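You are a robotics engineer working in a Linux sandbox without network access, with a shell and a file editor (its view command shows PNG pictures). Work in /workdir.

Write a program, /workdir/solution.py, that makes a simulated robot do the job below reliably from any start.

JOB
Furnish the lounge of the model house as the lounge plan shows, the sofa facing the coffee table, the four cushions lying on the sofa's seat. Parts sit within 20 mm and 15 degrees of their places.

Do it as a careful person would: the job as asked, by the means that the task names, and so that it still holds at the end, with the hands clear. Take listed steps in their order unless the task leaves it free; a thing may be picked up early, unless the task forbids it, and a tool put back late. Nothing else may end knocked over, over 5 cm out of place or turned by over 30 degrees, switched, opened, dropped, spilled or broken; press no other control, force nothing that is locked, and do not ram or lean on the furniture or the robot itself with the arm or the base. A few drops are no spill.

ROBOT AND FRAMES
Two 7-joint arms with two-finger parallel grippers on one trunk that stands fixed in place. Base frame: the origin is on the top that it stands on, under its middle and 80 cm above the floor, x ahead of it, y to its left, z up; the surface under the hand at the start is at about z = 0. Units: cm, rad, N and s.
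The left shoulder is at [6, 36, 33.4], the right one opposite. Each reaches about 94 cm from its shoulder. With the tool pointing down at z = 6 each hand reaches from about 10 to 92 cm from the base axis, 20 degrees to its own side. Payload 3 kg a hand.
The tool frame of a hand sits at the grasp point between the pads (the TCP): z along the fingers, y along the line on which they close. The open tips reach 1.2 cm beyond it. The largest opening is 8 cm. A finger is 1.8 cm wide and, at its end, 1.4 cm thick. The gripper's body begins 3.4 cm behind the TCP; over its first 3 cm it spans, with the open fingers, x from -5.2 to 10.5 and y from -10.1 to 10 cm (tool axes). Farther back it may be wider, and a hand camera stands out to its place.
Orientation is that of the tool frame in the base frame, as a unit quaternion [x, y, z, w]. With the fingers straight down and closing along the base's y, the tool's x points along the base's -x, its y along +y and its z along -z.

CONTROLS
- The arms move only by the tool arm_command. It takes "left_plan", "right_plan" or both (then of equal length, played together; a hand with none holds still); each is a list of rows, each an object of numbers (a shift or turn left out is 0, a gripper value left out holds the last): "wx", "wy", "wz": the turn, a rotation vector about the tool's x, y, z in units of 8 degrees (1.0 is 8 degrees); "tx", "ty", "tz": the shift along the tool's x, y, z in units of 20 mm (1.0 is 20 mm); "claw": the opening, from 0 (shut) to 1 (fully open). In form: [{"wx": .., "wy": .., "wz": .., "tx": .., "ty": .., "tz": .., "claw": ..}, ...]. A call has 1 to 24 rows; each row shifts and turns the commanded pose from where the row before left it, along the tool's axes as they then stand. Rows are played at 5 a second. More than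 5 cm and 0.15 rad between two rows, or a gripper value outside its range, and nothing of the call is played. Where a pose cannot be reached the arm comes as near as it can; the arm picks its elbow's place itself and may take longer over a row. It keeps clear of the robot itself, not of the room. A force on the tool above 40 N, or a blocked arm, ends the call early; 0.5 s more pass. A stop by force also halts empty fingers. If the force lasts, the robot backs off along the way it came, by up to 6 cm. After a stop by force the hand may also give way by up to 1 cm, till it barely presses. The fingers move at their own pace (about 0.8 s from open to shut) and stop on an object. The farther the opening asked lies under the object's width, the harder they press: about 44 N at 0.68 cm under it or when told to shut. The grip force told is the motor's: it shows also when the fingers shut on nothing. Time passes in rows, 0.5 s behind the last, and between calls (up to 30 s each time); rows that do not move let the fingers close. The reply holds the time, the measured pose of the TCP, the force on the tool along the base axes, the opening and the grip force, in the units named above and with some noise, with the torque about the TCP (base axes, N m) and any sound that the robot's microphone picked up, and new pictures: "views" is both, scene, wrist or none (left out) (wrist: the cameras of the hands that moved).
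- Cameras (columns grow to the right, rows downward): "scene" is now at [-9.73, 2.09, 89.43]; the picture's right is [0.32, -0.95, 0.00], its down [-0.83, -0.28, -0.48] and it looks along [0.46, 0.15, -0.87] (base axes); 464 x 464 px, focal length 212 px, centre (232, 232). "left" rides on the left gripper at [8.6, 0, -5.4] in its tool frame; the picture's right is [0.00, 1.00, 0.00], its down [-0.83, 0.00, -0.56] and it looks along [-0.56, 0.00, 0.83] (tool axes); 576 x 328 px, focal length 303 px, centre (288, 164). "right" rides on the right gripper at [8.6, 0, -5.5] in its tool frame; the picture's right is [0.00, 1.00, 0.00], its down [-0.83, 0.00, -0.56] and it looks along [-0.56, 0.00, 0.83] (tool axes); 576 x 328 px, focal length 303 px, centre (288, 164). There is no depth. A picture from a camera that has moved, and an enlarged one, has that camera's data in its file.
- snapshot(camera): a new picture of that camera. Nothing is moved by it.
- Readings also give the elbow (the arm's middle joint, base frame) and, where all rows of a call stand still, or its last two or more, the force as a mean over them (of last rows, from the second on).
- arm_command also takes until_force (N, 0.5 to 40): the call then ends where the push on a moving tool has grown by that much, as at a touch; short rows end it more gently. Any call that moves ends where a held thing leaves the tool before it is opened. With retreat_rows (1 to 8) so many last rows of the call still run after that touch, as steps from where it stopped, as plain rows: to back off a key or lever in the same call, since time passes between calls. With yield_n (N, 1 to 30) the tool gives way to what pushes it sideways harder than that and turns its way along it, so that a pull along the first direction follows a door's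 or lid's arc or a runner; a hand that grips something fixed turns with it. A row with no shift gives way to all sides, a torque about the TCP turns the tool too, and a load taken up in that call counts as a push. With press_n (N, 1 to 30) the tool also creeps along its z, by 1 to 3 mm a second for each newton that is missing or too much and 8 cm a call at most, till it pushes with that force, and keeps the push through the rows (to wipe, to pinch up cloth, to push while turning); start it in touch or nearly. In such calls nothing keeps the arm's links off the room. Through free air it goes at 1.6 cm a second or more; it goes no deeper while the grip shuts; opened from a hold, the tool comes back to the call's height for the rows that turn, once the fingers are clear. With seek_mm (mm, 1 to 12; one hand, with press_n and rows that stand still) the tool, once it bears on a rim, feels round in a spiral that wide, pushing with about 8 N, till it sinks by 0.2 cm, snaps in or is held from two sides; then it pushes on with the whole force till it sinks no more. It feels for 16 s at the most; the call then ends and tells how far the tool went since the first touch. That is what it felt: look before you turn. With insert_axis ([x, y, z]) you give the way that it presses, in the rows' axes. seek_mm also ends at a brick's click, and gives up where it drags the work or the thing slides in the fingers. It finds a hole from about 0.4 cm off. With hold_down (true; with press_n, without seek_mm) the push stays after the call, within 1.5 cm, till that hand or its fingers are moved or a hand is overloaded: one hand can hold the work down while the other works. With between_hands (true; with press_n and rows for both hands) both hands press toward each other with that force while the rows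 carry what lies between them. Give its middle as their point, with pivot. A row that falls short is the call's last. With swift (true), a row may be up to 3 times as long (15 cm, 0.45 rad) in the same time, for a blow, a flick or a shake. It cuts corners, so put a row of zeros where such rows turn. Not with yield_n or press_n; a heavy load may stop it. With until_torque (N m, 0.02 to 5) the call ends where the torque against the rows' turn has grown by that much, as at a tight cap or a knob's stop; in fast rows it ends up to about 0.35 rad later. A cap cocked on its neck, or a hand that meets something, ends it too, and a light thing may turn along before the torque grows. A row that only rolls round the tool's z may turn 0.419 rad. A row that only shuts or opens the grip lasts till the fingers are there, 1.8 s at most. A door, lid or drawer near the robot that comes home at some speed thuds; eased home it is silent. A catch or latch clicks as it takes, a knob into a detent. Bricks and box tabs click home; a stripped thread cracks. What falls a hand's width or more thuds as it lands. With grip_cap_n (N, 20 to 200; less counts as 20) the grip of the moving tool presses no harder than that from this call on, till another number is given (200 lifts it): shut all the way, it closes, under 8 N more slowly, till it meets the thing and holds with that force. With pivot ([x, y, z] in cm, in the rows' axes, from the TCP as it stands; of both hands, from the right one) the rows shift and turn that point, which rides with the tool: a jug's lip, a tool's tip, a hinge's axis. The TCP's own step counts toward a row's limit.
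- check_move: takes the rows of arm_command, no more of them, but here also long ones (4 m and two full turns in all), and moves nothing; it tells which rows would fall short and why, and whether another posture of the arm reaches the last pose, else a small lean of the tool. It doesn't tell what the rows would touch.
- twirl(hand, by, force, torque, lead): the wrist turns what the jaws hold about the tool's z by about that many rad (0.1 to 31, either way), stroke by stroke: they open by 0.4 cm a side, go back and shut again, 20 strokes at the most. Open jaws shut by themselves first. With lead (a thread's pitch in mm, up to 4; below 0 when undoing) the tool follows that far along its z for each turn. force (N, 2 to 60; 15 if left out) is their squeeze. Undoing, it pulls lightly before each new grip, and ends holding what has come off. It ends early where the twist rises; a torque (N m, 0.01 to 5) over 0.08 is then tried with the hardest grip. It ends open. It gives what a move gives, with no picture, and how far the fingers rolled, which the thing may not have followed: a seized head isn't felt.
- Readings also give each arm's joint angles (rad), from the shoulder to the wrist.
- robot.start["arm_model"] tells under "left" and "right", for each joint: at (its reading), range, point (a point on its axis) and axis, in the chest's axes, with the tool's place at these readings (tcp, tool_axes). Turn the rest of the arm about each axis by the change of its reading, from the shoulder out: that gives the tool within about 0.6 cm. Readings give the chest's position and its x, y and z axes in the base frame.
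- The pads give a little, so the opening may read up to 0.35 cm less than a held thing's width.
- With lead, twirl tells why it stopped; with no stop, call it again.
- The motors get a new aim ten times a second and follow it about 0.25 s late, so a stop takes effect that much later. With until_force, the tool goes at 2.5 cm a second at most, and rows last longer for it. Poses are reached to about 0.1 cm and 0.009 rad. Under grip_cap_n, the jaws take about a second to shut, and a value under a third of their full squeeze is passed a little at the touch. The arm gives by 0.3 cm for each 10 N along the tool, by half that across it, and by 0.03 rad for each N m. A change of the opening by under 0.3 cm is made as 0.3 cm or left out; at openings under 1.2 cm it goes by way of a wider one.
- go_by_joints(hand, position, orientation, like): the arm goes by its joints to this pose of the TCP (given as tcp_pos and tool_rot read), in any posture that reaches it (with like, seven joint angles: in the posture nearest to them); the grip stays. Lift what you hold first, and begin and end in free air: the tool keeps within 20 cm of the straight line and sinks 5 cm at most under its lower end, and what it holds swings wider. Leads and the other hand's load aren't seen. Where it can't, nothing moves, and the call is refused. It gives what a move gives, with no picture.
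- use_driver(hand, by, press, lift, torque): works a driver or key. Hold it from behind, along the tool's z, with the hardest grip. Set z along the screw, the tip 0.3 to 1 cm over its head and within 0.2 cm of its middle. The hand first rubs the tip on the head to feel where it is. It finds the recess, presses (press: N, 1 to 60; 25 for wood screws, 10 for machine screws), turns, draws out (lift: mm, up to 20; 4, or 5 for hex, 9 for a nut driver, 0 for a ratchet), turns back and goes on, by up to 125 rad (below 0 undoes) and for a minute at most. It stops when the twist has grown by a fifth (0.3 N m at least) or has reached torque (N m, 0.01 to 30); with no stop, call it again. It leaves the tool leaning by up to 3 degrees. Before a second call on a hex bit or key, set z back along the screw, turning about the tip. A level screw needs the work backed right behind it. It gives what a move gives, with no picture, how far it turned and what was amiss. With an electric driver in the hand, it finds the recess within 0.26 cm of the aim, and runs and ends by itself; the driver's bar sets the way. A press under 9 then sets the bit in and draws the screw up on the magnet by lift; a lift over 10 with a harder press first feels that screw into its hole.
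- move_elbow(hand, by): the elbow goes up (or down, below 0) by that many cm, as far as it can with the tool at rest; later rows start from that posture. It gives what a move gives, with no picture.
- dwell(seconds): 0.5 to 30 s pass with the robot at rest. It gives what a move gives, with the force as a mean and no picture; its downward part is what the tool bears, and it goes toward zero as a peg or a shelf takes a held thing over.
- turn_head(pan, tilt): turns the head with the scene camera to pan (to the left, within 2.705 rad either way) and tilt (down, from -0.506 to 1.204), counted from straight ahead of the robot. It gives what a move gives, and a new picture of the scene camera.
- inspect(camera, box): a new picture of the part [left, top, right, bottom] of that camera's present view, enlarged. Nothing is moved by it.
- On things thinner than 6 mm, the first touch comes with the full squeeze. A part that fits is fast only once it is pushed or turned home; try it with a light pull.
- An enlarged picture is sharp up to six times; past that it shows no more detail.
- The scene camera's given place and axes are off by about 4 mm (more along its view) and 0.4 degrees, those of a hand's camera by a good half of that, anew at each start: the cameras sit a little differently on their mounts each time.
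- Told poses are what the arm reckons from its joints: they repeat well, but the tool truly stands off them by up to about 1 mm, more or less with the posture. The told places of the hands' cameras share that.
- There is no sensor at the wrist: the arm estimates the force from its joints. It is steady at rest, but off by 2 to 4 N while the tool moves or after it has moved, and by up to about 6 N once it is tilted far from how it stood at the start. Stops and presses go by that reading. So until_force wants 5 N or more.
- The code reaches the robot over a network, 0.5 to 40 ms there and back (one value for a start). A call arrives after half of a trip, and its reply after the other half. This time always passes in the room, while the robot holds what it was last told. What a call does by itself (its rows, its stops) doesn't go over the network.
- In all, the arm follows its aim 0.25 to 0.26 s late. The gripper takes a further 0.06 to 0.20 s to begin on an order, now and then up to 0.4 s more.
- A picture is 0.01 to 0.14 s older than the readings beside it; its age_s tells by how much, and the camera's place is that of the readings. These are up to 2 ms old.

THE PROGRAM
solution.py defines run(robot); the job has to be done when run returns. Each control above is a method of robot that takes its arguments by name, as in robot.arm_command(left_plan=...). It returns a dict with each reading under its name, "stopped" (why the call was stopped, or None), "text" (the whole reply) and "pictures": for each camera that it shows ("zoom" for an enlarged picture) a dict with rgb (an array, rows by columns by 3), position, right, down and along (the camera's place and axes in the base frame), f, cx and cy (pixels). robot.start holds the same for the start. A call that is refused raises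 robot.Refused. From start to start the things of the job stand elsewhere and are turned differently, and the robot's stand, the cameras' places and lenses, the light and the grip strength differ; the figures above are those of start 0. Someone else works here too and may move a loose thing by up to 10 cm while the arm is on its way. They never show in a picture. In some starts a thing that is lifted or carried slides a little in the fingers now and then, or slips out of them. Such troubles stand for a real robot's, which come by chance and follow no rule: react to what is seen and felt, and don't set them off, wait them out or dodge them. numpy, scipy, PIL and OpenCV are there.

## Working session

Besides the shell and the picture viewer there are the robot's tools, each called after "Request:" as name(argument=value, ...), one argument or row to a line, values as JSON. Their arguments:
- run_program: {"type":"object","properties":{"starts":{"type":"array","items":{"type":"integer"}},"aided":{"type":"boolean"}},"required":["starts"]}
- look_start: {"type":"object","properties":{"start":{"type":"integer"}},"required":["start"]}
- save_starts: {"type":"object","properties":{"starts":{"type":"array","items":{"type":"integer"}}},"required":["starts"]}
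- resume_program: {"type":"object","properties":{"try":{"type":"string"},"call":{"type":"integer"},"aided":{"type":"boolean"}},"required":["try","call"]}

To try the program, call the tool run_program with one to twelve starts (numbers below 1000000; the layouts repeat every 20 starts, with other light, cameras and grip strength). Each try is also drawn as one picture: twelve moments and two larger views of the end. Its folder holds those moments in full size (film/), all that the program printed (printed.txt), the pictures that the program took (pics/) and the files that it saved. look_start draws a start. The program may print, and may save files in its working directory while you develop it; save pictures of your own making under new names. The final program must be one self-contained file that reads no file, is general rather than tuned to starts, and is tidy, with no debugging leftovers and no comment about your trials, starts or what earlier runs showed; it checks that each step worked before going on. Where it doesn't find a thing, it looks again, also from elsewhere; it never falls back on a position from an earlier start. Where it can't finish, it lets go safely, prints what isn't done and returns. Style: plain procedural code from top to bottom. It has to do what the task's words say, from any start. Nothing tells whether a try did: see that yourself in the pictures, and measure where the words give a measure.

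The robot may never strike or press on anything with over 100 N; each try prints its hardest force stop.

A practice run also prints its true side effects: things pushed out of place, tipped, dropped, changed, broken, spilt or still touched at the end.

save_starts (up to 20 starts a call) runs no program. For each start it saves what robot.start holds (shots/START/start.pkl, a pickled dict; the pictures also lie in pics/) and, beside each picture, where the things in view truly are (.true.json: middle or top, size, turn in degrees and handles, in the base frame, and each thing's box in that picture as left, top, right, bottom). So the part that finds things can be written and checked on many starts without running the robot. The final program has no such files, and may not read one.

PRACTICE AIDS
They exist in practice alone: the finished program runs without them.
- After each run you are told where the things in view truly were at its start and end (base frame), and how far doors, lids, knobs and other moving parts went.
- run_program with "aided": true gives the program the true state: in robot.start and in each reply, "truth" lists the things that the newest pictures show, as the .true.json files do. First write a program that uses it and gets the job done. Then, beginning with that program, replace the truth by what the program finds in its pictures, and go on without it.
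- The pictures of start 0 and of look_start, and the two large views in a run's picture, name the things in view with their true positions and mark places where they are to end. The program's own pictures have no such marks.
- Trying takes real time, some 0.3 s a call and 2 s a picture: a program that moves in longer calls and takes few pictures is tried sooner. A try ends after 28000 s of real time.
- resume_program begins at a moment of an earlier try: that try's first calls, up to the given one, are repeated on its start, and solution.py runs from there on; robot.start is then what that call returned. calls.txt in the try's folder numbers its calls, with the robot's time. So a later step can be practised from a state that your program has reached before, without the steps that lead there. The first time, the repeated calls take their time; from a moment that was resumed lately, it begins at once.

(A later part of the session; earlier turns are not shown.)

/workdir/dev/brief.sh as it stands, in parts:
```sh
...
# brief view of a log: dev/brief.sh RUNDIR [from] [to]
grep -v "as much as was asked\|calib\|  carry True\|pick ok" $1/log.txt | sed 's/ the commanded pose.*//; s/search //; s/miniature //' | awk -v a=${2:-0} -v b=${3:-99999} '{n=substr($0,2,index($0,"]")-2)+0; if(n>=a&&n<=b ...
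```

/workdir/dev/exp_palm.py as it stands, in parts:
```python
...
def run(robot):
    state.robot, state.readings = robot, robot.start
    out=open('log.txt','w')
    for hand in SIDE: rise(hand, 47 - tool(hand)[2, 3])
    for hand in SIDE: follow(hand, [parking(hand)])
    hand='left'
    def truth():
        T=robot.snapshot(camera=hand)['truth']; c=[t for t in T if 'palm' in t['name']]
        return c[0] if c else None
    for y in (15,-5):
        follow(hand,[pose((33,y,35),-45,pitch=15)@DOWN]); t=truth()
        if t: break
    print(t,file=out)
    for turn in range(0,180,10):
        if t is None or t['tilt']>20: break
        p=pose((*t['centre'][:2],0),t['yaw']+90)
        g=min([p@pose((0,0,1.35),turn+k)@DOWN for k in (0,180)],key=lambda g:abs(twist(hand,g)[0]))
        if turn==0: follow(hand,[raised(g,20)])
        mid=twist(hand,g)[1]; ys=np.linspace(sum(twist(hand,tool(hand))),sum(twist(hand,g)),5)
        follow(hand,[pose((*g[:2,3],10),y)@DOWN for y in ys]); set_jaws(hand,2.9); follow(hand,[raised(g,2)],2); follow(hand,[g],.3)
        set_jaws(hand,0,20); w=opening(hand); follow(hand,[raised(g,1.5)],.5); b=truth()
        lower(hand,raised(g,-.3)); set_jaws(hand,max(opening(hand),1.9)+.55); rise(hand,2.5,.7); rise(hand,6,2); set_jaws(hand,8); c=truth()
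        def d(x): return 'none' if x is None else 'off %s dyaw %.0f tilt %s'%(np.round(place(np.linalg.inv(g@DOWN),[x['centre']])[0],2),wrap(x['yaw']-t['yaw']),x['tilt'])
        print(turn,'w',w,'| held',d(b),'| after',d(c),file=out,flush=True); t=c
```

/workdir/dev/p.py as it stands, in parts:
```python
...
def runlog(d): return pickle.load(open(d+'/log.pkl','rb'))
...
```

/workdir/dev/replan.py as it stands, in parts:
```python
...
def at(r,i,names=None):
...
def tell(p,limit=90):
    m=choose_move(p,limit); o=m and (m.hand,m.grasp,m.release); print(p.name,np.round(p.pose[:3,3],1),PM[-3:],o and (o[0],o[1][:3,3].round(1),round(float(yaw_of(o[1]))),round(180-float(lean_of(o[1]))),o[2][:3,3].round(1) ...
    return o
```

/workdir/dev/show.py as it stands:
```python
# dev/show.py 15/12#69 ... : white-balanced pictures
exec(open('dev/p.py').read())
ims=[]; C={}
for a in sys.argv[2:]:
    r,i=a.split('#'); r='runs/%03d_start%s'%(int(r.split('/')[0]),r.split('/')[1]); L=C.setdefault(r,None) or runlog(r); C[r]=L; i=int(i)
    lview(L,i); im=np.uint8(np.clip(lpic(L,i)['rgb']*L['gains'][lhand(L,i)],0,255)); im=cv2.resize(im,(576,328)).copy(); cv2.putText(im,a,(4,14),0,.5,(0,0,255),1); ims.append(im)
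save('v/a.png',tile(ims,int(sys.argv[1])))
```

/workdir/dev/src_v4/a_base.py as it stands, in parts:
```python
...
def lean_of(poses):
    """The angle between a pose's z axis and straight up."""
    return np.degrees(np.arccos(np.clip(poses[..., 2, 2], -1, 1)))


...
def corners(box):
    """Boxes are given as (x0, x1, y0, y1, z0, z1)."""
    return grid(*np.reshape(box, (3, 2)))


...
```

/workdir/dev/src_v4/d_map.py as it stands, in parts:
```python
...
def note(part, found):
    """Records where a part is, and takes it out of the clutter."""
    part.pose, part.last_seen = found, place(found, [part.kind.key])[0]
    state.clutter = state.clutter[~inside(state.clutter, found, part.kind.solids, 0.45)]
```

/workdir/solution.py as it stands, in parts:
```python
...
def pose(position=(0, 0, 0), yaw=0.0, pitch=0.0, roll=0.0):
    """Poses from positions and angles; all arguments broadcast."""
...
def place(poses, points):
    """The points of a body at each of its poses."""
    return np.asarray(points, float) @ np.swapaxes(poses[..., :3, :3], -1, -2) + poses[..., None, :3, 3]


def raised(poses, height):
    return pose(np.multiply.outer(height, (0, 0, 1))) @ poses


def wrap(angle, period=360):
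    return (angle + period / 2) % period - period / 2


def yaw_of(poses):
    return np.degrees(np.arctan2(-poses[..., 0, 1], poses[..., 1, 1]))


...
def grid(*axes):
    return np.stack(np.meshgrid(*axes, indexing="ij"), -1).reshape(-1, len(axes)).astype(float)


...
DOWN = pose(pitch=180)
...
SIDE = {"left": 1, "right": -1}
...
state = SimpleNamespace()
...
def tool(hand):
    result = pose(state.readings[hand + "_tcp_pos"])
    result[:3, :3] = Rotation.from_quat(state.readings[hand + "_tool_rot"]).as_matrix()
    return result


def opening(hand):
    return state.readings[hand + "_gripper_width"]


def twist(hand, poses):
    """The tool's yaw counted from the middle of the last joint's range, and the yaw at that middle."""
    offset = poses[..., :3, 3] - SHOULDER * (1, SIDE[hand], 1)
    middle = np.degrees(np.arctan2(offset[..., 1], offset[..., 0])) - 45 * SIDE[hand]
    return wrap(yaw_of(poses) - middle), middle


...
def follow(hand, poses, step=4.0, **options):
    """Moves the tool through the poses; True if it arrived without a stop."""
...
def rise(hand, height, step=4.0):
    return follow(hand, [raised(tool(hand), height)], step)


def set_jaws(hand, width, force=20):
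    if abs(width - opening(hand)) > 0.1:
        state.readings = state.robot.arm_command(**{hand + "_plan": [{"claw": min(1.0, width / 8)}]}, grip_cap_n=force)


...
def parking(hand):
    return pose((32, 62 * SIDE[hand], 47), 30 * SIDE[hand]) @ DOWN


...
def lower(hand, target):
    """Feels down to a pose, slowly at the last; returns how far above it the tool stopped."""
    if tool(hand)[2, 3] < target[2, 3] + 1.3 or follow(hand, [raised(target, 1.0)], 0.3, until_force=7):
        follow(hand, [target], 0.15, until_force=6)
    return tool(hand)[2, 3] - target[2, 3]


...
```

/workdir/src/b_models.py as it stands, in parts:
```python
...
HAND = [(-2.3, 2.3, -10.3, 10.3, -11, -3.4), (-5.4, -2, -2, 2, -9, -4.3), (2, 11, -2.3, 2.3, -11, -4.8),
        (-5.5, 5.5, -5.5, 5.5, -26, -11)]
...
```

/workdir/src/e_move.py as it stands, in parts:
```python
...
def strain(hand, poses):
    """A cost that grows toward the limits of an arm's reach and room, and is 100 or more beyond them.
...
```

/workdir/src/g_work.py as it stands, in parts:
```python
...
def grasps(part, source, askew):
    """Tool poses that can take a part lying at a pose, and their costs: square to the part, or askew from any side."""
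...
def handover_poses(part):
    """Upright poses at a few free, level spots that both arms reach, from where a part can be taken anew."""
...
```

Request:
run_program(
  starts=[18,6],
  aided=true,
)

```text
start 18: the program ran to its end; ended at 350 s after 255 calls; force stops 8, the hardest at 46 N; side effects: none; picture: runs/026_start18/film.png
truly, at the start (base frame, cm): miniature grey sofa middle [30.0, 68.0, 3.2], turned 0.0 degrees; miniature console table middle [35.8, 24.7, 1.9], turned -85.0 degrees; miniature floor lamp middle [46.4, 9.5, 4.2], turned -177.0 degrees; miniature coffee table middle [33.3, 18.5, 1.1], turned -89.0 degrees; miniature box tree middle [59.7, 56.3, 12.8], turned -90.0 degrees; model house middle [45.0, 66.0, 20.6], turned -90.0 degrees; miniature log middle [58.9, 57.8, 4.7], turned -90.0 degrees; miniature log middle [58.7, 57.0, 4.4], turned -90.0 degrees; miniature log middle [59.0, 58.5, 4.4], turned -90.0 degrees; miniature log middle [58.7, 58.4, 3.5], turned -90.0 degrees; miniature log middle [59.0, 56.5, 3.4], turned -90.0 degrees; miniature log middle [58.9, 59.0, 3.4], turned -90.0 degrees; keep box lid middle [65.6, 5.0, 5.9], turned to -0.0 degrees (shut 0.0, open 105.0); miniature armchair middle [48.0, 15.5, 1.8], turned -10.0 degrees; resin armchair print middle [48.5, -6.1, 2.2], turned 0.0 degrees; miniature dining chair middle [39.0, 80.8, 3.5], turned -90.0 degrees
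truly, at the end (base frame, cm): miniature cushion middle [39.2, 10.2, 0.4], turned -106.0 degrees; miniature cushion middle [27.2, 18.1, 0.4], turned -92.0 degrees; miniature console table middle [35.8, 24.7, 1.9], turned -85.0 degrees; miniature potted palm middle [40.4, 14.9, 1.1], turned -158.0 degrees; miniature floor lamp middle [46.4, 9.5, 4.2], turned -177.0 degrees; miniature coffee table middle [33.3, 18.5, 1.1], turned -89.0 degrees; miniature armchair middle [48.0, 15.5, 1.8], turned -10.0 degrees; miniature vase middle [33.5, 13.0, 0.9], turned -90.0 degrees; miniature lamp switch middle [46.9, 10.6, 0.3], slid to 0.0 (shut 0.0, open 0.4); miniature fruit bowl middle [33.5, 9.5, 0.4], turned -90.0 degrees; miniature armchair middle [47.5, 23.5, 1.8], turned 5.0 degrees; miniature book middle [28.6, 11.3, 0.2], turned -80.0 degrees; miniature book middle [28.0, 14.0, 0.2], turned -105.0 degrees; floor veneer strip middle [52.9, 8.2, 0.1], turned 3.0 degrees; soft dusting brush middle [37.5, 0.4, 0.5], turned -1.0 degrees; floor veneer strip middle [52.0, 4.3, 0.1], turned 2.0 degrees
truly, parts that move: keep box lid turns from 0 (shut) to 105 (open) degrees: -0 at the start, -0 to -0 on the way, -0 at the end; curing box door turns from 0 (shut) to 115 (open) degrees: 0 at the start, 0 to 0 on the way, 0 at the end; miniature lamp switch slides from 0 (shut) to 4 (open) mm: -0 at the start, -0 to -0 on the way, 0 at the end

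start 6: the program ran to its end; ended at 36 s after 21 calls; force stops 0; side effects: none; picture: runs/026_start6/film.png
truly, at the start (base frame, cm): miniature grey sofa middle [30.0, 53.0, 3.2], turned 0.0 degrees; miniature cushion middle [50.0, -5.6, 0.4], turned -24.0 degrees; miniature console table middle [30.6, 9.9, 1.9], turned -81.0 degrees; miniature floor lamp middle [23.4, -3.3, 4.2], turned 88.0 degrees; miniature coffee table middle [39.6, 3.4, 1.1], turned -105.0 degrees; miniature box tree middle [59.7, 41.3, 12.8], turned -90.0 degrees; model house middle [45.0, 51.0, 20.6], turned -90.0 degrees; miniature log middle [58.9, 42.8, 4.7], turned -90.0 degrees; miniature log middle [58.7, 42.0, 4.4], turned -90.0 degrees; miniature log middle [59.0, 43.5, 4.4], turned -90.0 degrees; miniature log middle [58.7, 43.4, 3.5], turned -90.0 degrees; miniature log middle [59.0, 41.5, 3.4], turned -90.0 degrees; miniature log middle [58.9, 44.0, 3.4], turned -90.0 degrees; keep box lid middle [65.6, -10.0, 5.9], turned to -0.0 degrees (shut 0.0, open 105.0); miniature armchair middle [48.0, 0.5, 1.8], turned -10.0 degrees; miniature armchair middle [47.5, 8.5, 1.8], turned 5.0 degrees
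truly, at the end (base frame, cm): miniature grey sofa middle [30.0, 53.0, 3.2], turned 0.0 degrees; miniature cushion middle [42.0, -5.0, 0.4], turned -65.0 degrees; miniature cushion middle [50.0, -5.6, 0.4], turned -24.0 degrees; miniature console table middle [30.6, 9.9, 1.9], turned -81.0 degrees; miniature potted palm middle [37.2, -8.9, 0.6], turned -161.0 degrees; miniature floor lamp middle [23.4, -3.3, 4.2], turned 88.0 degrees; miniature coffee table middle [39.6, 3.4, 1.1], turned -105.0 degrees; soft dusting brush middle [37.5, -14.6, 0.5], turned -1.0 degrees; miniature fruit bowl middle [33.5, -5.5, 0.4], turned -90.0 degrees; miniature log middle [23.8, -10.2, 0.7], turned -90.0 degrees; miniature armchair middle [48.0, 0.5, 1.8], turned -10.0 degrees; miniature log middle [24.1, -13.8, 0.7], turned -90.0 degrees; log dish middle [23.5, -11.5, 0.7], turned -90.0 degrees; miniature log middle [23.2, -12.1, 0.7], turned -90.0 degrees; floor veneer strip middle [52.0, -10.7, 0.1], turned 2.0 degrees; floor veneer strip middle [52.0, -7.5, 0.1], turned 0.0 degrees
truly, parts that move: keep box lid turns from 0 (shut) to 105 (open) degrees: -0 at the start, -0 to -0 on the way, -0 at the end; curing box door turns from 0 (shut) to 115 (open) degrees: 0 at the start, 0 to 0 on the way, 0 at the end
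```

```bash
cd /workdir && cat runs/026_start18/log.txt runs/026_start6/log.txt | cut -c1-330
```

```text
{'name': 'miniature potted palm', 'centre': [40.8, 14.8, 1.1], 'size': [2.1, 1.7, 2.1], 'yaw': -165.0, 'tilt': 0, 'foot_top_z': [0.0, 2.1]}
0 w 1.91 | held off [-0.03 -0.1   1.15] dyaw 0 tilt 0 | after off [ 0.    0.   -0.25] dyaw 0 tilt 0
10 w 1.66 | held off [-0.13 -0.27  1.55] dyaw -3 tilt 13 | after off [-0.03 -0.54 -0.25] dyaw -2 tilt 0
20 w 1.93 | held off [-0.17  0.11  1.25] dyaw -1 tilt 1 | after off [-0.08  0.05 -0.25] dyaw -1 tilt 0
30 w 1.84 | held off [0.14 0.01 1.25] dyaw -1 tilt 1 | after off [-0.01  0.14 -0.25] dyaw -1 tilt 0
40 w 1.67 | held off [0.01 0.14 1.15] dyaw 0 tilt 0 | after off [ 0.01  0.14 -0.25] dyaw -1 tilt 0
50 w 1.66 | held off [0.04 0.14 1.15] dyaw 0 tilt 2 | after off [ 0.09  0.05 -0.25] dyaw 0 tilt 0
60 w 1.62 | held off [-0.03  0.09  1.25] dyaw -2 tilt 2 | after off [-0.09 -0.03 -0.25] dyaw -2 tilt 0
70 w 1.55 | held off [0.1  0.02 1.15] dyaw 0 tilt 1 | after off [ 0.1   0.02 -0.25] dyaw 0 tilt 0
80 w 1.51 | held off [-0.    0.    1.15] dyaw 0 tilt 1 | after off [ 0.   -0.1  -0.25] dyaw 0 tilt 0
90 w 1.55 | held off [0.   0.   1.25] dyaw 14 tilt 2 | after off [ 0.    0.   -0.25] dyaw 14 tilt 0
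100 w 0.04 | held off [ 0.    0.   -0.25] dyaw 0 tilt 0 | after off [ 0.    0.   -0.25] dyaw 0 tilt 0
110 w 0.0 | held off [ 0.    0.   -0.25] dyaw 0 tilt 0 | after off [ 0.    0.   -0.25] dyaw 0 tilt 0
120 w 0.0 | held off [ 0.   -0.   -0.25] dyaw 0 tilt 0 | after off [ 0.   -0.   -0.25] dyaw 0 tilt 0
130 w 0.0 | held off [ 0.    0.   -0.25] dyaw 0 tilt 0 | after off [ 0.    0.   -0.25] dyaw 0 tilt 0
140 w 1.96 | held off [-0.1  -0.03  1.05] dyaw 0 tilt 0 | after off [-0.1  -0.03 -0.25] dyaw 0 tilt 0
150 w 1.96 | held off [ 0.01 -0.1   1.05] dyaw 0 tilt 1 | after off [ 0.01 -0.1  -0.25] dyaw 0 tilt 0
160 w 1.87 | held off [-0.1  -0.1   1.05] dyaw 0 tilt 0 | after off [-0.   -0.1  -0.25] dyaw 0 tilt 0
170 w 1.96 | held off [0.   0.   1.25] dyaw 0 tilt 0 | after off [-0.    0.   -0.25] dyaw 0 tilt 0
{'name': 'miniature potted palm', 'centre': [37.6, -9.3, 1.1], 'size': [2.1, 1.7, 2.1], 'yaw': -146.0, 'tilt': 0, 'foot_top_z': [0.0, 2.1]}
0 w 1.96 | held off [-0.06 -0.08  1.25] dyaw -1 tilt 0 | after off [-0.56 -0.11 -0.75] dyaw -15 tilt 74
```

```bash
cd /workdir && python3 - <<'E'
s=open('dev/exp_palm.py').read()
s=s.replace("lower(hand,raised(g,-.3)); set_jaws(hand,max(opening(hand),1.9)+.55); rise(hand,2.5,.7); rise(hand,6,2); set_jaws(hand,8); c=truth()",
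"""z=lower(hand,raised(g,-.3)); F=state.readings[hand+'_contact_force']; steps=[truth()]; set_jaws(hand,max(opening(hand),1.9)+.55); w2=opening(hand); p2=tool(hand); steps+=[truth()]; rise(hand,.7,.7);  steps+=[truth()]; rise(hand,1.8,.7); steps+=[truth()]; rise(hand,6,2); set_jaws(hand,8); c=truth()""")
s=s.replace("t=c\n","t=c\n        print('    z',round(z,2),F,w2,np.round((p2-g)[:3,3],2),*['\\n      '+d(x) for x in steps],file=out,flush=True)\n").replace("range(0,180,10)","(0,0,170,160)")
open('dev/exp_palm2.py','w').write(s)
E
cat src/*.py dev/exp_palm2.py > solution.py; python3 dev/show.py 2>/dev/null; ls runs/026_start6/ runs/026_start6/pics | head -30
```

```text
runs/026_start6/:
calls.txt
film
film.png
log.txt
pics
printed.txt
solution.py

runs/026_start6/pics:
000_left.json
000_left.png
000_right.json
000_right.png
000_scene.json
000_scene.png
007_left.json
007_left.png
018_left.json
018_left.png
026_left.json
026_left.png
```

Request:
run_program(
  starts=[6],
  aided=true,
)

```text
start 6: the program ran to its end; ended at 98 s after 84 calls; force stops 0; side effects: none; picture: runs/027_start6/film.png
truly, at the start (base frame, cm): miniature grey sofa middle [30.0, 53.0, 3.2], turned 0.0 degrees; miniature cushion middle [50.0, -5.6, 0.4], turned -24.0 degrees; miniature console table middle [30.6, 9.9, 1.9], turned -81.0 degrees; miniature floor lamp middle [23.4, -3.3, 4.2], turned 88.0 degrees; miniature coffee table middle [39.6, 3.4, 1.1], turned -105.0 degrees; miniature box tree middle [59.7, 41.3, 12.8], turned -90.0 degrees; model house middle [45.0, 51.0, 20.6], turned -90.0 degrees; miniature log middle [58.9, 42.8, 4.7], turned -90.0 degrees; miniature log middle [58.7, 42.0, 4.4], turned -90.0 degrees; miniature log middle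 [59.0, 43.5, 4.4], turned -90.0 degrees; miniature log middle [58.7, 43.4, 3.5], turned -90.0 degrees; miniature log middle [59.0, 41.5, 3.4], turned -90.0 degrees; miniature log middle [58.9, 44.0, 3.4], turned -90.0 degrees; keep box lid middle [65.6, -10.0, 5.9], turned to -0.0 degrees (shut 0.0, open 105.0); miniature armchair middle [48.0, 0.5, 1.8], turned -10.0 degrees; miniature armchair middle [47.5, 8.5, 1.8], turned 5.0 degrees
truly, at the end (base frame, cm): miniature grey sofa middle [30.0, 53.0, 3.2], turned 0.0 degrees; miniature cushion middle [42.0, -5.0, 0.4], turned -65.0 degrees; miniature console table middle [30.6, 9.9, 1.9], turned -81.0 degrees; miniature potted palm middle [32.7, -11.9, 1.1], turned -159.0 degrees; miniature floor lamp middle [23.4, -3.3, 4.2], turned 88.0 degrees; miniature coffee table middle [39.6, 3.4, 1.1], turned -105.0 degrees; miniature fruit bowl middle [33.5, -5.5, 0.4], turned -90.0 degrees; soft dusting brush middle [37.5, -14.6, 0.5], turned -1.0 degrees; miniature log middle [24.1, -13.8, 0.7], turned -90.0 degrees; miniature log middle [23.8, -10.2, 0.7], turned -90.0 degrees; log dish middle [23.5, -11.5, 0.7], turned -90.0 degrees; miniature log middle [23.2, -12.1, 0.7], turned -90.0 degrees; miniature log middle [22.9, -9.0, 0.7], turned -90.0 degrees; white brick panel middle [24.5, -26.0, 0.5], turned -88.0 degrees; plywood floor panel middle [36.5, -29.0, 0.5], turned -89.0 degrees; resin armchair print middle [48.5, -21.1, 2.2], turned 0.0 degrees
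truly, parts that move: keep box lid turns from 0 (shut) to 105 (open) degrees: -0 at the start, -0 to -0 on the way, -0 at the end; curing box door turns from 0 (shut) to 115 (open) degrees: 0 at the start, 0 to 0 on the way, 0 at the end
```

```bash
cd /workdir && cat runs/027_start6/log.txt | cut -c1-200
```

```text
{'name': 'miniature potted palm', 'centre': [37.6, -9.3, 1.1], 'size': [2.1, 1.7, 2.1], 'yaw': -146.0, 'tilt': 0, 'foot_top_z': [0.0, 2.1]}
0 w 0.0 | held off [-0.52 -4.71 -0.25] dyaw 0 tilt 0 | after off [-0.52 -4.71 -0.25] dyaw 0 tilt 0
    z 0.19 [0.0, -0.7, 1.5] 2.4 [ 0.02 -0.02 -0.11] 
      off [-0.52 -4.71 -0.25] dyaw 0 tilt 0 
      off [-0.52 -4.71 -0.25] dyaw 0 tilt 0 
      off [-0.52 -4.71 -0.25] dyaw 0 tilt 0 
      off [-0.52 -4.71 -0.25] dyaw 0 tilt 0
0 w 1.66 | held off [-0.11 -0.17  1.35] dyaw -14 tilt 15 | after off [-0.03 -0.58 -0.25] dyaw -13 tilt 0
    z 0.22 [1.4, -1.7, 0.0] 2.46 [ 0.02 -0.01 -0.09] 
      off [-0.03 -0.22 -0.25] dyaw -1 tilt 15 
      off [-0.   -0.36 -0.25] dyaw 0 tilt 5 
      off [-0.   -0.36 -0.25] dyaw 0 tilt 10 
      off [-0.03 -0.58 -0.25] dyaw 0 tilt 1
170 w 1.96 | held off [0.   0.   1.25] dyaw 0 tilt 1 | after off [ 0.    0.   -0.25] dyaw 0 tilt 0
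    z 0.29 [0.4, -2.4, 0.8] 2.46 [ 0.05 -0.05 -0.02] 
      off [ 0.    0.   -0.25] dyaw 0 tilt 1 
      off [ 0.    0.   -0.25] dyaw 0 tilt 0 
      off [ 0.    0.   -0.25] dyaw 0 tilt 0 
      off [ 0.    0.   -0.25] dyaw 0 tilt 0
160 w 1.92 | held off [ 0.1  -0.1   1.15] dyaw 0 tilt 1 | after off [ 0.1  -0.2  -0.25] dyaw 0 tilt 0
    z 0.34 [-1.1, -2.3, 0.6] 2.52 [-0.06 -0.06  0.04] 
      off [ 0.1  -0.2  -0.25] dyaw 0 tilt 1 
      off [ 0.1  -0.2  -0.25] dyaw 0 tilt 0 
      off [ 0.1  -0.2  -0.25] dyaw 0 tilt 0 
      off [ 0.1  -0.2  -0.25] dyaw 0 tilt 0
```

```bash
cd /workdir && cat > dev/exp_palm.py <<'E'

def run(robot):
    state.robot, state.readings = robot, robot.start
    out=open('log.txt','w')
    H=np.array([t for t in robot.start['truth'] if t['name']=='miniature grey sofa'][0]['centre'])+(15,-2,0)
    for hand in SIDE: rise(hand, 47 - tool(hand)[2, 3])
    for hand in SIDE: follow(hand, [parking(hand)])
    hand='left'
    def truth():
        T=robot.snapshot(camera=hand)['truth']; c=[t for t in T if 'palm' in t['name']]
        return c[0] if c else None
    def grasp(t,turn,off,z):
        p=pose((*t['centre'][:2],z),t['yaw']+90)
        return min([p@pose((0,0,1.35),turn)@pose((0,off,0),k)@DOWN for k in (0,180)],key=lambda g:abs(twist(hand,g)[0]))
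    def over(g,z):
        ys=np.linspace(sum(twist(hand,tool(hand))),sum(twist(hand,g)),5); follow(hand,[pose((*g[:2,3],z),y)@DOWN for y in ys])
    follow(hand,[pose((33,H[1]-50,35),-45,pitch=15)@DOWN]); t=truth()
    for i in range(3):
        g=grasp(t,60,0,0); over(g,22); over(g,8); t=truth()
    set_jaws(hand,2.9); follow(hand,[g],.3); set_jaws(hand,0,20); rise(hand,18)
    s=pose((H[0]-3,H[1]-13,2.55),yaw_of(g))@DOWN; follow(hand,[raised(s,17),raised(s,2)]); lower(hand,s); set_jaws(hand,2.6); rise(hand,8,1); t=truth()
    start={66:0,51:60,56:120}[round(H[1])]
    for turn,off in grid(np.arange(start,start+180,10)%180,(.2,-.2)):
        if t is None or t['tilt']>20: break
        over(grasp(t,turn,off,1.2),11); t=truth(); g=grasp(t,turn,off,1.2)
        set_jaws(hand,2.9); follow(hand,[raised(g,2)],2); follow(hand,[g],.3)
        set_jaws(hand,0,20); w=opening(hand); follow(hand,[raised(g,.7)],.5); b=truth()
        follow(hand,[raised(g,-.05)],.15); set_jaws(hand,max(opening(hand),1.9)+.55); follow(hand,[raised(g,2.5),raised(g,8)],1); c=truth()
        def d(x): return 'none' if x is None else 'off %s dyaw %.0f tilt %s'%(np.round(place(np.linalg.inv(g@DOWN),[x['centre']])[0,:2],1),wrap(x['yaw']-t['yaw']),x['tilt'])
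        print(int(turn),off,'w',w,'| held',d(b),'| after',d(c),file=out,flush=True); t=c
E
cat src/*.py dev/exp_palm.py > solution.py
```

```text
(no output)
```

Request:
run_program(
  starts=[38,46,23],
  aided=true,
)

```text
start 38: the program ran to its end; ended at 413 s after 349 calls; force stops 0; side effects: none; picture: runs/028_start38/film.png
truly, at the start (base frame, cm): miniature grey sofa middle [30.0, 68.0, 3.2], turned 0.0 degrees; miniature console table middle [35.8, 24.7, 1.9], turned -85.0 degrees; miniature potted palm middle [40.8, 14.8, 1.1], turned -165.0 degrees; miniature floor lamp middle [46.4, 9.5, 4.2], turned -177.0 degrees; miniature coffee table middle [33.3, 18.5, 1.1], turned -89.0 degrees; keep box lid middle [65.6, 5.0, 5.9], turned to -0.0 degrees (shut 0.0, open 105.0); miniature box tree middle [59.7, 56.3, 12.8], turned -90.0 degrees; wooden keep box middle [66.0, 5.0, 2.8], turned -90.0 degrees; floor veneer strip middle [52.0, 4.3, 0.1], turned 2.0 degrees; floor veneer strip middle [52.9, 8.2, 0.1], turned 3.0 degrees; resin armchair print middle [48.5, -6.1, 2.2], turned 0.0 degrees; model house middle [45.0, 66.0, 20.6], turned -90.0 degrees; miniature armchair middle [48.0, 15.5, 1.8], turned -10.0 degrees; sanding block middle [66.0, -8.5, 1.5], turned 0.0 degrees; steel drip tray middle [48.5, -9.6, 0.6], turned -90.0 degrees; resin footstool print middle [48.5, -13.6, 1.5], turned 0.0 degrees
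truly, at the end (base frame, cm): miniature grey sofa middle [30.0, 68.0, 3.2], turned 0.0 degrees; miniature console table middle [35.8, 24.7, 1.9], turned -85.0 degrees; miniature potted palm middle [39.5, 52.6, 1.9], turned 4.0 degrees; miniature floor lamp middle [46.4, 9.5, 4.2], turned -177.0 degrees; miniature coffee table middle [33.3, 18.5, 1.1], turned -89.0 degrees; model house middle [45.0, 66.0, 20.6], turned -90.0 degrees; miniature dining table middle [42.8, 84.4, 3.4], turned -90.0 degrees; miniature armchair middle [47.5, 23.5, 1.8], turned 5.0 degrees; miniature armchair middle [48.0, 15.5, 1.8], turned -10.0 degrees; miniature rug middle [62.4, 21.2, 0.1], its own corners [[55.4, 26.6, 0.1], [55.4, 16.8, 0.1], [69.2, 16.0, 0.1], [69.3, 25.8, 0.1]], 100% lying open
truly, parts that move: keep box lid turns from 0 (shut) to 105 (open) degrees: -0 at the start, -0 to -0 on the way, -0 at the end; miniature lamp switch slides from 0 (shut) to 4 (open) mm: -0 at the start, -0 to -0 on the way, -0 at the end

start 46: the program ran to its end; ended at 261 s after 208 calls; force stops 0; side effects: none; picture: runs/028_start46/film.png
truly, at the start (base frame, cm): miniature grey sofa middle [30.0, 53.0, 3.2], turned 0.0 degrees; miniature cushion middle [50.0, -5.6, 0.4], turned -24.0 degrees; miniature console table middle [30.6, 9.9, 1.9], turned -81.0 degrees; miniature floor lamp middle [23.4, -3.3, 4.2], turned 88.0 degrees; miniature coffee table middle [39.6, 3.4, 1.1], turned -105.0 degrees; miniature box tree middle [59.7, 41.3, 12.8], turned -90.0 degrees; keep box lid middle [65.6, -10.0, 5.9], turned to -0.0 degrees (shut 0.0, open 105.0); miniature armchair middle [48.0, 0.5, 1.8], turned -10.0 degrees; floor veneer strip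 middle [52.0, -7.5, 0.1], turned 0.0 degrees; model house middle [45.0, 51.0, 20.6], turned -90.0 degrees; miniature armchair middle [47.5, 8.5, 1.8], turned 5.0 degrees; floor veneer strip middle [52.0, -10.7, 0.1], turned 2.0 degrees; wooden keep box middle [66.0, -10.0, 2.8], turned -90.0 degrees; miniature rug middle [62.4, 6.2, 0.1], its own corners [[55.4, 11.7, 0.1], [55.3, 1.8, 0.1], [69.2, 1.0, 0.1], [69.3, 10.8, 0.1]], 100% lying open; resin armchair print middle [48.5, -21.1, 2.2], turned 0.0 degrees; soft dusting brush middle [37.5, -14.6, 0.5], turned -1.0 degrees
truly, at the end (base frame, cm): miniature grey sofa middle [30.0, 53.0, 3.2], turned 0.0 degrees; miniature console table middle [30.6, 9.9, 1.9], turned -81.0 degrees; miniature potted palm middle [42.0, 35.7, 1.9], turned -72.0 degrees; miniature floor lamp middle [23.4, -3.3, 4.2], turned 88.0 degrees; miniature coffee table middle [39.6, 3.4, 1.1], turned -105.0 degrees; model house middle [45.0, 51.0, 20.6], turned -90.0 degrees; miniature log middle [58.7, 42.0, 4.4], turned -90.0 degrees; miniature log middle [58.9, 42.8, 4.7], turned -90.0 degrees; miniature log middle [58.9, 42.0, 3.6], turned -90.0 degrees; miniature log middle [59.0, 41.5, 3.4], turned -90.0 degrees; miniature log middle [58.7, 42.7, 3.4], turned -90.0 degrees; miniature log middle [58.7, 43.4, 3.5], turned -90.0 degrees; miniature log middle [59.0, 43.5, 4.4], turned -90.0 degrees; miniature log middle [58.9, 44.0, 3.4], turned -90.0 degrees; miniature armchair middle [47.5, 8.5, 1.8], turned 5.0 degrees; miniature armchair middle [48.0, 0.5, 1.8], turned -10.0 degrees
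truly, parts that move: keep box lid turns from 0 (shut) to 105 (open) degrees: -0 at the start, -0 to -0 on the way, -0 at the end; curing box door turns from 0 (shut) to 115 (open) degrees: 0 at the start, 0 to 0 on the way, 0 at the end; miniature lamp switch slides from 0 (shut) to 4 (open) mm: 0 at the start, 0 to 0 on the way, 0 at the end

start 23: the program ran to its end; ended at 235 s after 184 calls; force stops 0; side effects: none; picture: runs/028_start23/film.png
truly, at the start (base frame, cm): miniature grey sofa middle [30.0, 58.0, 3.2], turned 0.0 degrees; miniature console table middle [35.3, 14.4, 1.9], turned -84.0 degrees; miniature floor lamp middle [30.5, -5.2, 4.2], turned 108.0 degrees; miniature coffee table middle [39.9, 5.1, 1.1], turned -80.0 degrees; miniature armchair middle [47.5, 13.5, 1.8], turned 5.0 degrees; miniature armchair middle [48.0, 5.5, 1.8], turned -10.0 degrees; miniature rug middle [62.4, 11.2, 0.1], its own corners [[55.4, 16.6, 0.1], [55.3, 6.8, 0.1], [69.2, 6.0, 0.1], [69.3, 15.8, 0.1]], 100% lying open; keep box lid middle [65.6, -5.0, 5.9], turned to -0.0 degrees (shut 0.0, open 105.0); floor veneer strip middle [52.0, -2.5, 0.1], turned 0.0 degrees; floor veneer strip middle [52.0, -5.7, 0.1], turned 2.0 degrees; miniature box tree middle [59.7, 46.3, 12.8], turned -90.0 degrees; wooden keep box middle [66.0, -5.0, 2.8], turned -90.0 degrees; soft dusting brush middle [37.5, -9.6, 0.5], turned -1.0 degrees; model house middle [45.0, 56.0, 20.6], turned -90.0 degrees; resin armchair print middle [48.5, -16.1, 2.2], turned 0.0 degrees; miniature log middle [58.9, 47.8, 4.7], turned -90.0 degrees
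truly, at the end (base frame, cm): miniature grey sofa middle [30.0, 58.0, 3.2], turned 0.0 degrees; miniature console table middle [35.3, 14.4, 1.9], turned -84.0 degrees; miniature potted palm middle [45.1, 40.9, 1.8], turned 46.0 degrees; miniature floor lamp middle [30.5, -5.2, 4.2], turned 108.0 degrees; miniature coffee table middle [39.9, 5.1, 1.1], turned -80.0 degrees; model house middle [45.0, 56.0, 20.6], turned -90.0 degrees; miniature log middle [58.7, 47.0, 4.4], turned -90.0 degrees; miniature log middle [58.9, 47.8, 4.7], turned -90.0 degrees; miniature log middle [58.9, 47.0, 3.6], turned -90.0 degrees; miniature log middle [59.0, 46.5, 3.4], turned -90.0 degrees; miniature log middle [58.7, 47.7, 3.4], turned -90.0 degrees; miniature log middle [59.0, 48.5, 4.4], turned -90.0 degrees; miniature log middle [58.7, 48.4, 3.5], turned -90.0 degrees; miniature log middle [58.9, 49.0, 3.4], turned -90.0 degrees; miniature dining chair middle [39.0, 70.8, 3.5], turned -90.0 degrees; miniature armchair middle [47.5, 13.5, 1.8], turned 5.0 degrees
truly, parts that move: keep box lid turns from 0 (shut) to 105 (open) degrees: -0 at the start, -0 to -0 on the way, -0 at the end; curing box door turns from 0 (shut) to 115 (open) degrees: 0 at the start, 0 to 0 on the way, 0 at the end
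```

```bash
cd /workdir && for s in 38 46 23; do echo == $s; cat runs/028_start$s/log.txt | sed 's/off //g; s/dyaw/y/g; s/tilt/t/g; s/held//; s/after//; s/  */ /g'; done
```

```text
== 38
0 0.2 w 1.92 | [-0. 0.] y 0 t 4 | [-0.1 -0.1] y 0 t 0
0 -0.2 w 1.92 | [-0.1 0. ] y -2 t 1 | [0. 0.2] y -11 t 0
10 0.2 w 1.65 | [-0.2 -0.3] y -9 t 15 | [-0.2 -0.5] y -3 t 0
10 -0.2 w 1.65 | [-0.1 -0.2] y -3 t 15 | [-0. -0.6] y -1 t 0
20 0.2 w 1.59 | [-0.1 -0.2] y -3 t 15 | [-0. -0.5] y -2 t 0
20 -0.2 w 0.69 | [-0.3 -0. ] y 16 t 1 | [-0.2 0.3] y 4 t 0
30 0.2 w 1.83 | [0. 0.] y -2 t 0 | [-0.1 0.1] y -3 t 0
30 -0.2 w 1.83 | [-0. 0.1] y -3 t 1 | [-0. 0.1] y -3 t 0
40 0.2 w 1.74 | [0.1 0.1] y -1 t 1 | [0. 0.] y -1 t 0
40 -0.2 w 1.68 | [-0.1 0.1] y -5 t 0 | [-0.1 0.2] y -5 t 0
50 0.2 w 1.62 | [-0. 0.1] y -3 t 1 | [0.1 0.1] y -3 t 0
50 -0.2 w 1.65 | [0. 0.1] y 0 t 1 | [-0.1 0.1] y 0 t 0
60 0.2 w 1.59 | [0.1 0.2] y -2 t 1 | [-0.1 0. ] y -2 t 0
60 -0.2 w 1.62 | [-0.1 0.1] y 1 t 1 | [-0.1 0.1] y 1 t 0
70 0.2 w 1.56 | [-0. 0.] y -3 t 0 | [ 0.1 -0. ] y -3 t 0
70 -0.2 w 1.59 | [ 0. -0.] y 1 t 0 | [0.1 0. ] y 1 t 0
80 0.2 w 1.53 | [-0. -0.1] y -3 t 0 | [-0. 0.] y -3 t 0
80 -0.2 w 1.53 | [ 0. -0.] y 2 t 0 | [ 0.1 -0.1] y 2 t 0
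90 0.2 w 1.59 | [-0.1 -0. ] y 17 t 7 | [-0. 0.2] y 18 t 0
90 -0.2 w 1.53 | [ 0. -0.1] y 10 t 2 | [0.2 0. ] y 10 t 0
100 0.2 w 1.74 | [-0.2 -0. ] y 4 t 0 | [-0.1 -0.1] y 4 t 0
100 -0.2 w 1.74 | [-0.1 -0.1] y 1 t 2 | [-0.4 0.5] y 20 t 0
110 0.2 w 1.8 | [ 0. -0.1] y 3 t 0 | [-0. 0.] y 2 t 0
110 -0.2 w 1.8 | [0.1 0. ] y 1 t 3 | [-0.2 0.5] y 12 t 0
120 0.2 w 1.62 | [-0.1 -0.2] y 6 t 13 | [-0.1 -0.5] y 3 t 0
120 -0.2 w 1.8 | [ 0.1 -0.2] y 0 t 3 | [ 0.2 -0.6] y 8 t 0
130 0.2 w 1.89 | [ 0.1 -0. ] y 5 t 1 | [1.7 0. ] y 125 t 74
== 46
60 0.2 w 1.62 | [0. 0.1] y -4 t 1 | [0.1 0.1] y -4 t 0
60 -0.2 w 1.62 | [0. 0.2] y 2 t 1 | [-0.1 0.1] y 2 t 0
70 0.2 w 1.56 | [ 0. -0.] y -2 t 1 | [ 0.2 -0. ] y -2 t 0
70 -0.2 w 1.59 | [-0. 0.1] y 2 t 0 | [0.1 0.1] y 2 t 0
80 0.2 w 1.56 | [ 0.1 -0. ] y -3 t 1 | [ 0. -0.1] y -4 t 0
80 -0.2 w 1.5 | [-0.1 -0.1] y 1 t 1 | [ 0. -0.] y 2 t 0
90 0.2 w 1.56 | [ 0.1 -0. ] y 9 t 0 | [0. 0.] y 10 t 0
90 -0.2 w 1.53 | [-0. -0.] y 8 t 0 | [-0. -0.] y 8 t 0
100 0.2 w 1.56 | [ 0. -0.] y 22 t 5 | [0.1 0. ] y 22 t 0
100 -0.2 w 1.53 | [-0. -0.] y 18 t 8 | [ 0.1 -0.2] y 18 t 0
110 0.2 w 1.83 | [-0.1 0. ] y 2 t 0 | [-0.1 0. ] y 2 t 0
110 -0.2 w 1.83 | [-0. 0.] y 0 t 2 | [-0.1 -0.1] y 0 t 0
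120 0.2 w 1.59 | [-0. -0.2] y 9 t 15 | [-0.1 -0.6] y 7 t 0
120 -0.2 w 1.65 | [ 0.1 -0.2] y 7 t 15 | [ 0. -0.7] y 6 t 0
130 0.2 w 0.0 | none | [ 2. -0.7] y 7 t 74
== 23
120 0.2 w 1.87 | [ 0.1 -0.2] y 0 t 0 | [ 0.3 -0.7] y 9 t 0
120 -0.2 w 1.64 | [-0.1 0.3] y 6 t 14 | [0.1 0.8] y 2 t 0
130 0.2 w 1.87 | [-0.1 0.2] y 3 t 1 | [-0.1 0.2] y 5 t 0
130 -0.2 w 1.9 | [0.1 0.2] y 0 t 2 | [-0.2 0.6] y 18 t 0
140 0.2 w 1.95 | [-0. 0.1] y 1 t 1 | [0.1 0.1] y 1 t 0
140 -0.2 w 1.95 | [0.1 0.1] y 0 t 1 | [-0. 0.1] y -1 t 0
150 0.2 w 1.95 | [-0. 0.] y -1 t 0 | [0. 0.1] y -1 t 0
150 -0.2 w 1.95 | [0.1 0.1] y 0 t 2 | [-0.1 0.2] y 0 t 0
160 0.2 w 1.92 | [-0. 0.2] y -1 t 3 | [-0. -0.1] y 0 t 0
160 -0.2 w 1.92 | [-0.1 0.1] y -1 t 1 | [-0.1 0.1] y 0 t 0
170 0.2 w 1.98 | [-0. 0.1] y -1 t 0 | [-0. 0.1] y -2 t 0
170 -0.2 w 1.9 | [0.2 0.1] y 2 t 1 | [0. 0.1] y 2 t 0
0 0.2 w 1.92 | [ 0.1 -0. ] y 1 t 3 | [ 1.2 -0.9] y -4 t 79
```

```bash
cd /workdir && cat dev/replan.py | head -40; cat > dev/t2.py <<'E'
exec(open('dev/p.py').read())
L=runlog('runs/025_start101'); v=L['views'][123]; R=v['readings']
T=pose(R['left_tcp_pos']); T[:3,:3]=Rotation.from_quat(R['left_tool_rot']).as_matrix(); print(T.round(2),R['left_joint angles'],R['left_elbow'])
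T[2,3]=2.7+1.5
for b in HAND: 
    P=place(T,corners(b)); print(b,P[np.argsort(P[:,2])[:2]].round(1).tolist())
print([(t['name'][10:],t['centre']) for t in v['truth']])
E
python3 dev/t2.py; python3 dev/show.py 2 25/101#123 25/101#119
```

```text
# rebuild a planning state from a run's log: at(run, view)
exec(open('dev/p.py').read())
def at(r,i,names=None):
    L=runlog(r); state.readings={}
    for h in SIDE:
        P=parking(h); state.readings[h+'_tcp_pos']=P[:3,3]; state.readings[h+'_tool_rot']=Rotation.from_matrix(P[:3,:3]).as_quat()
    state.parts = {name: SimpleNamespace(name=name, kind=kind, spot=np.array(spot), base=base, nudge=nudge, pose=None,last_seen=None, failed=[], mistaken=[]) for name, kind, spot, base, nudge in PLAN}
    fix_house(L['house']); e=[e for e in L['events'] if e[0]=='scan' and e[1] and e[1][0]<=i][-1]; state.clutter=e[4].astype(float); T=[]
    for k in range(i,-1,-1):
        for t in L['views'][k]['truth']:
            if t['name'] in KN and 'size' in t:
                same=[o for o in T if o['name']==t['name']]
                if len(same)<(4 if 'cushion' in t['name'] else 1) and all(np.linalg.norm(np.subtract(o['centre'],t['centre']))>1 for o in same): T.append(t)
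    pairs=sorted(((np.linalg.norm(t['centre'][:2]-place(state.house,[p.spot])[0,:2]),j,p.name) for j,t in enumerate(T) for p in state.parts.values() if KN[t['name']] is p.kind))
    used=set()
    for d,j,n in pairs:
        p=state.parts[n]; t=T[j]
        if j not in used and p.pose is None: used.add(j); note(p,tpose(t))
    return L
reachable=lambda *a: True; make_way=lambda h: None
_pm=plan_moves; PM=[]
def plan_moves(*a,**k): o=_pm(*a,**k); PM.append(round(float(min([m.cost for m in o]+[999])),1)); return o
def tell(p,limit=90):
    m=choose_move(p,limit); o=m and (m.hand,m.grasp,m.release); print(p.name,np.round(p.pose[:3,3],1),PM[-3:],o and (o[0],o[1][:3,3].round(1),round(float(yaw_of(o[1]))),round(180-float(lean_of(o[1]))),o[2][:3,3].round(1),round(float(yaw_of(o[2]))),round(180-float(lean_of(o[2])))))
    return o
[[ 3.000e-02  1.000e+00  4.000e-02  4.665e+01]
 [ 6.300e-01 -5.000e-02  7.800e-01 -4.300e-01]
 [ 7.800e-01 -0.000e+00 -6.300e-01  2.055e+01]
 [ 0.000e+00  0.000e+00  0.000e+00  1.000e+00]] [0.354, 0.696, 0.73, 1.62, -0.826, 1.871, -0.339] [27.5, 22.21, 53.71]
(-2.3, 2.3, -10.3, 10.3, -11, -3.4) [[56.7, -5.0, 4.5], [36.2, -4.0, 4.6]]
(-5.4, -2, -2, 2, -9, -4.3) [[48.3, -7.3, 2.7], [44.3, -7.1, 2.7]]
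(2, 11, -2.3, 2.3, -11, -4.8) [[48.8, -3.0, 8.8], [44.2, -2.8, 8.8]]
(-5.5, 5.5, -5.5, 5.5, -26, -11) [[51.6, -12.7, 6.8], [40.6, -12.2, 6.9]]
[('grey sofa', [43.8, 15.8, 3.2]), ('cushion', [49.7, 17.1, 3.7]), ('cushion', [45.7, 17.0, 3.7]), ('console table', [43.7, 9.5, 3.1]), ('potted palm', [47.1, 0.0, 1.8]), ('floor lamp', [54.1, 9.1, 5.4]), ('coffee table', [43.6, 24.1, 2.3]), ('armchair', [47.5, -16.5, 1.8]), ('log', [58.7, 17.0, 4.4]), ('log', [58.9, 17.8, 4.7]), ('log', [59.0, 16.5, 3.4]), ('log', [58.9, 17.0, 3.6]), ('log', [58.7, 17.7, 3.4]), ('log', [59.0, 18.5, 4.4]), ('log', [58.7, 18.4, 3.5]), ('log', [58.9, 19.0, 3.4])]
```

View /workdir/v/a.png

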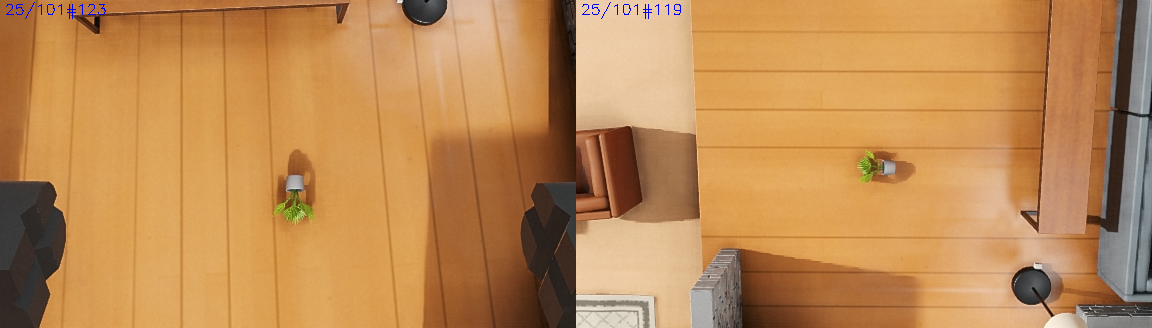

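```bash
cd /workdir && cat dev/p.py; cat > dev/t2.py <<'E'
exec(open('dev/replan.py').read())
L=at('runs/025_start101',92); p=state.parts['palm']
g=[e for e in L['events'] if e[0]=='glance' and e[1]==93][0]; note(p,g[3]); print(g[3].round(2))
picks,costs=grasps(p,p.pose,False); print(len(picks), costs.round(1))
tell(p)
print(handover_poses(p)[::8,:3,3])
for h in SIDE: print(h,strain(h,picks).round(0))
print((180-lean_of(picks)).round(0),yaw_of(picks).round(0))
E
python3 dev/t2.py
```

```text
import sys,time; sys.path.insert(0,'dev')
from u import *
for f in sorted(glob.glob('src/*.py')): exec(compile(open(f).read(),f,'exec'))
state.random=np.random.default_rng(0)
MOUNT=np.eye(4); MOUNT[:3,:3]=np.array([[0,1,0],[-.8277,0,-.5612],[-.5612,0,.8277]]).T; MOUNT[:3,3]=[8.6,0,-5.47]
def tool_of(c):
    T=np.eye(4); T[:3,:3]=np.array([c['right'],c['down'],c['along']]).T; T[:3,3]=c['position']; return T@np.linalg.inv(MOUNT)
def fing(c,w=8): return [place(tool_of(c),corners(np.add(b,(-.1,.1)*3))) for b in finger_solids(w)]
def draw(im,v,model,T,sc=1):
    for col,w,S in model:
        for p in project(v,place(T,S[:,:3])):
            cv2.circle(im,tuple(np.int32(((p+.5)*sc-.5)*16)),16,(255,0,255) if col is None else (0,255,255) if w>0 else (0,0,255),-1,cv2.LINE_AA,4)
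KN={'miniature grey sofa':SOFA,'miniature cushion':CUSHION,'miniature console table':CONSOLE,'miniature potted palm':PALM,'miniature floor lamp':LAMP,'miniature coffee table':COFFEE_TABLE}
KK=dict(sofa=SOFA,cushion=CUSHION,console=CONSOLE,palm=PALM,lamp=LAMP,coffee=COFFEE_TABLE)
def tpose(t): return pose([t['centre'][0],t['centre'][1],t['centre'][2]-t['size'][2]/2],t['yaw']+90)
def views_of(s,names):
    D=data(s); F=pickle.load(open('dev/fc.pkl','rb'))
    return [make_view(D[n][0],F[s],fing(D[n][0])) for n in names.split()]
def runlog(d): return pickle.load(open(d+'/log.pkl','rb'))
def lpic(L,i): return dict(L['views'][i]['picture'],rgb=cv2.imdecode(L['views'][i]['picture']['rgb'],1))
def lhand(L,i):
    e=L['views'][i]; return min(SIDE,key=lambda h:np.linalg.norm(np.subtract(e['readings'][h+'_tcp_pos'],e['picture']['position'])))
def lview(L,i):
    e=L['views'][i]
    if 'gains' not in L: L['gains']={lhand(L,k):white_balance(lpic(L,k)) for k in (0,1)}
    return make_view(lpic(L,i),SimpleNamespace(shift=e['shift'],gains=L['gains'][lhand(L,i)]),e['hidden'])
def ltruth(L,ids):
    T=[]
    for i in ids[::-1]:
        for t in L['views'][i]['truth']:
            if 'size' in t and not any(t['name']==o['name'] and np.linalg.norm(np.subtract(t['centre'],o['centre']))<0.4 for o in T): T.append(t)
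    return T
def terr(kind,P,truth):
    c=[t for t in truth if KN.get(t['name']) is kind]
    if not c: return None
    t=min(c,key=lambda t:np.linalg.norm(np.array(t['centre'])-P[:3,3]))
    return np.array([*(place(P,[(0,0,t['size'][2]/2)])[0]-t['centre']),wrap(yaw_of(P)-t['yaw']-90,360/kind.symmetry),lean_of(P),t['tilt']])
[[-2.600e-01  4.000e-02 -9.600e-01  3.168e+01]
 [-1.000e-02 -1.000e+00 -4.000e-02  6.740e+00]
 [-9.700e-01  0.000e+00  2.600e-01  1.560e+00]
 [ 0.000e+00  0.000e+00  0.000e+00  1.000e+00]]
12 [0.6 0.2 1.  1.8 2.6 3.4 3.4 2.6 1.8 1.  0.2 0.6]
palm [31.7  6.7  1.6] [251.6, 264.9, 23.5] ('left', array([30.7,  6.7,  2.6]), -90, 0, array([46.9, -0. ,  2.6]), 0, 0)
[[40.85995308  0.92052514  1.20000005]
 [46.85993096  0.93681873  1.20000005]
 [31.84369268  6.89606262  1.20000005]]
left [0. 0. 1. 1. 1. 1. 1. 1. 1. 1. 0. 0.]
right [0. 0. 0. 0. 0. 0. 0. 0. 0. 0. 0. 0.]
[ 9.  3. 15. 27. 39. 51. 51. 39. 27. 15.  3.  9.] [-177. -177. -177. -177. -177. -177.    3.    3.    3.    3.    3.    3.]
```

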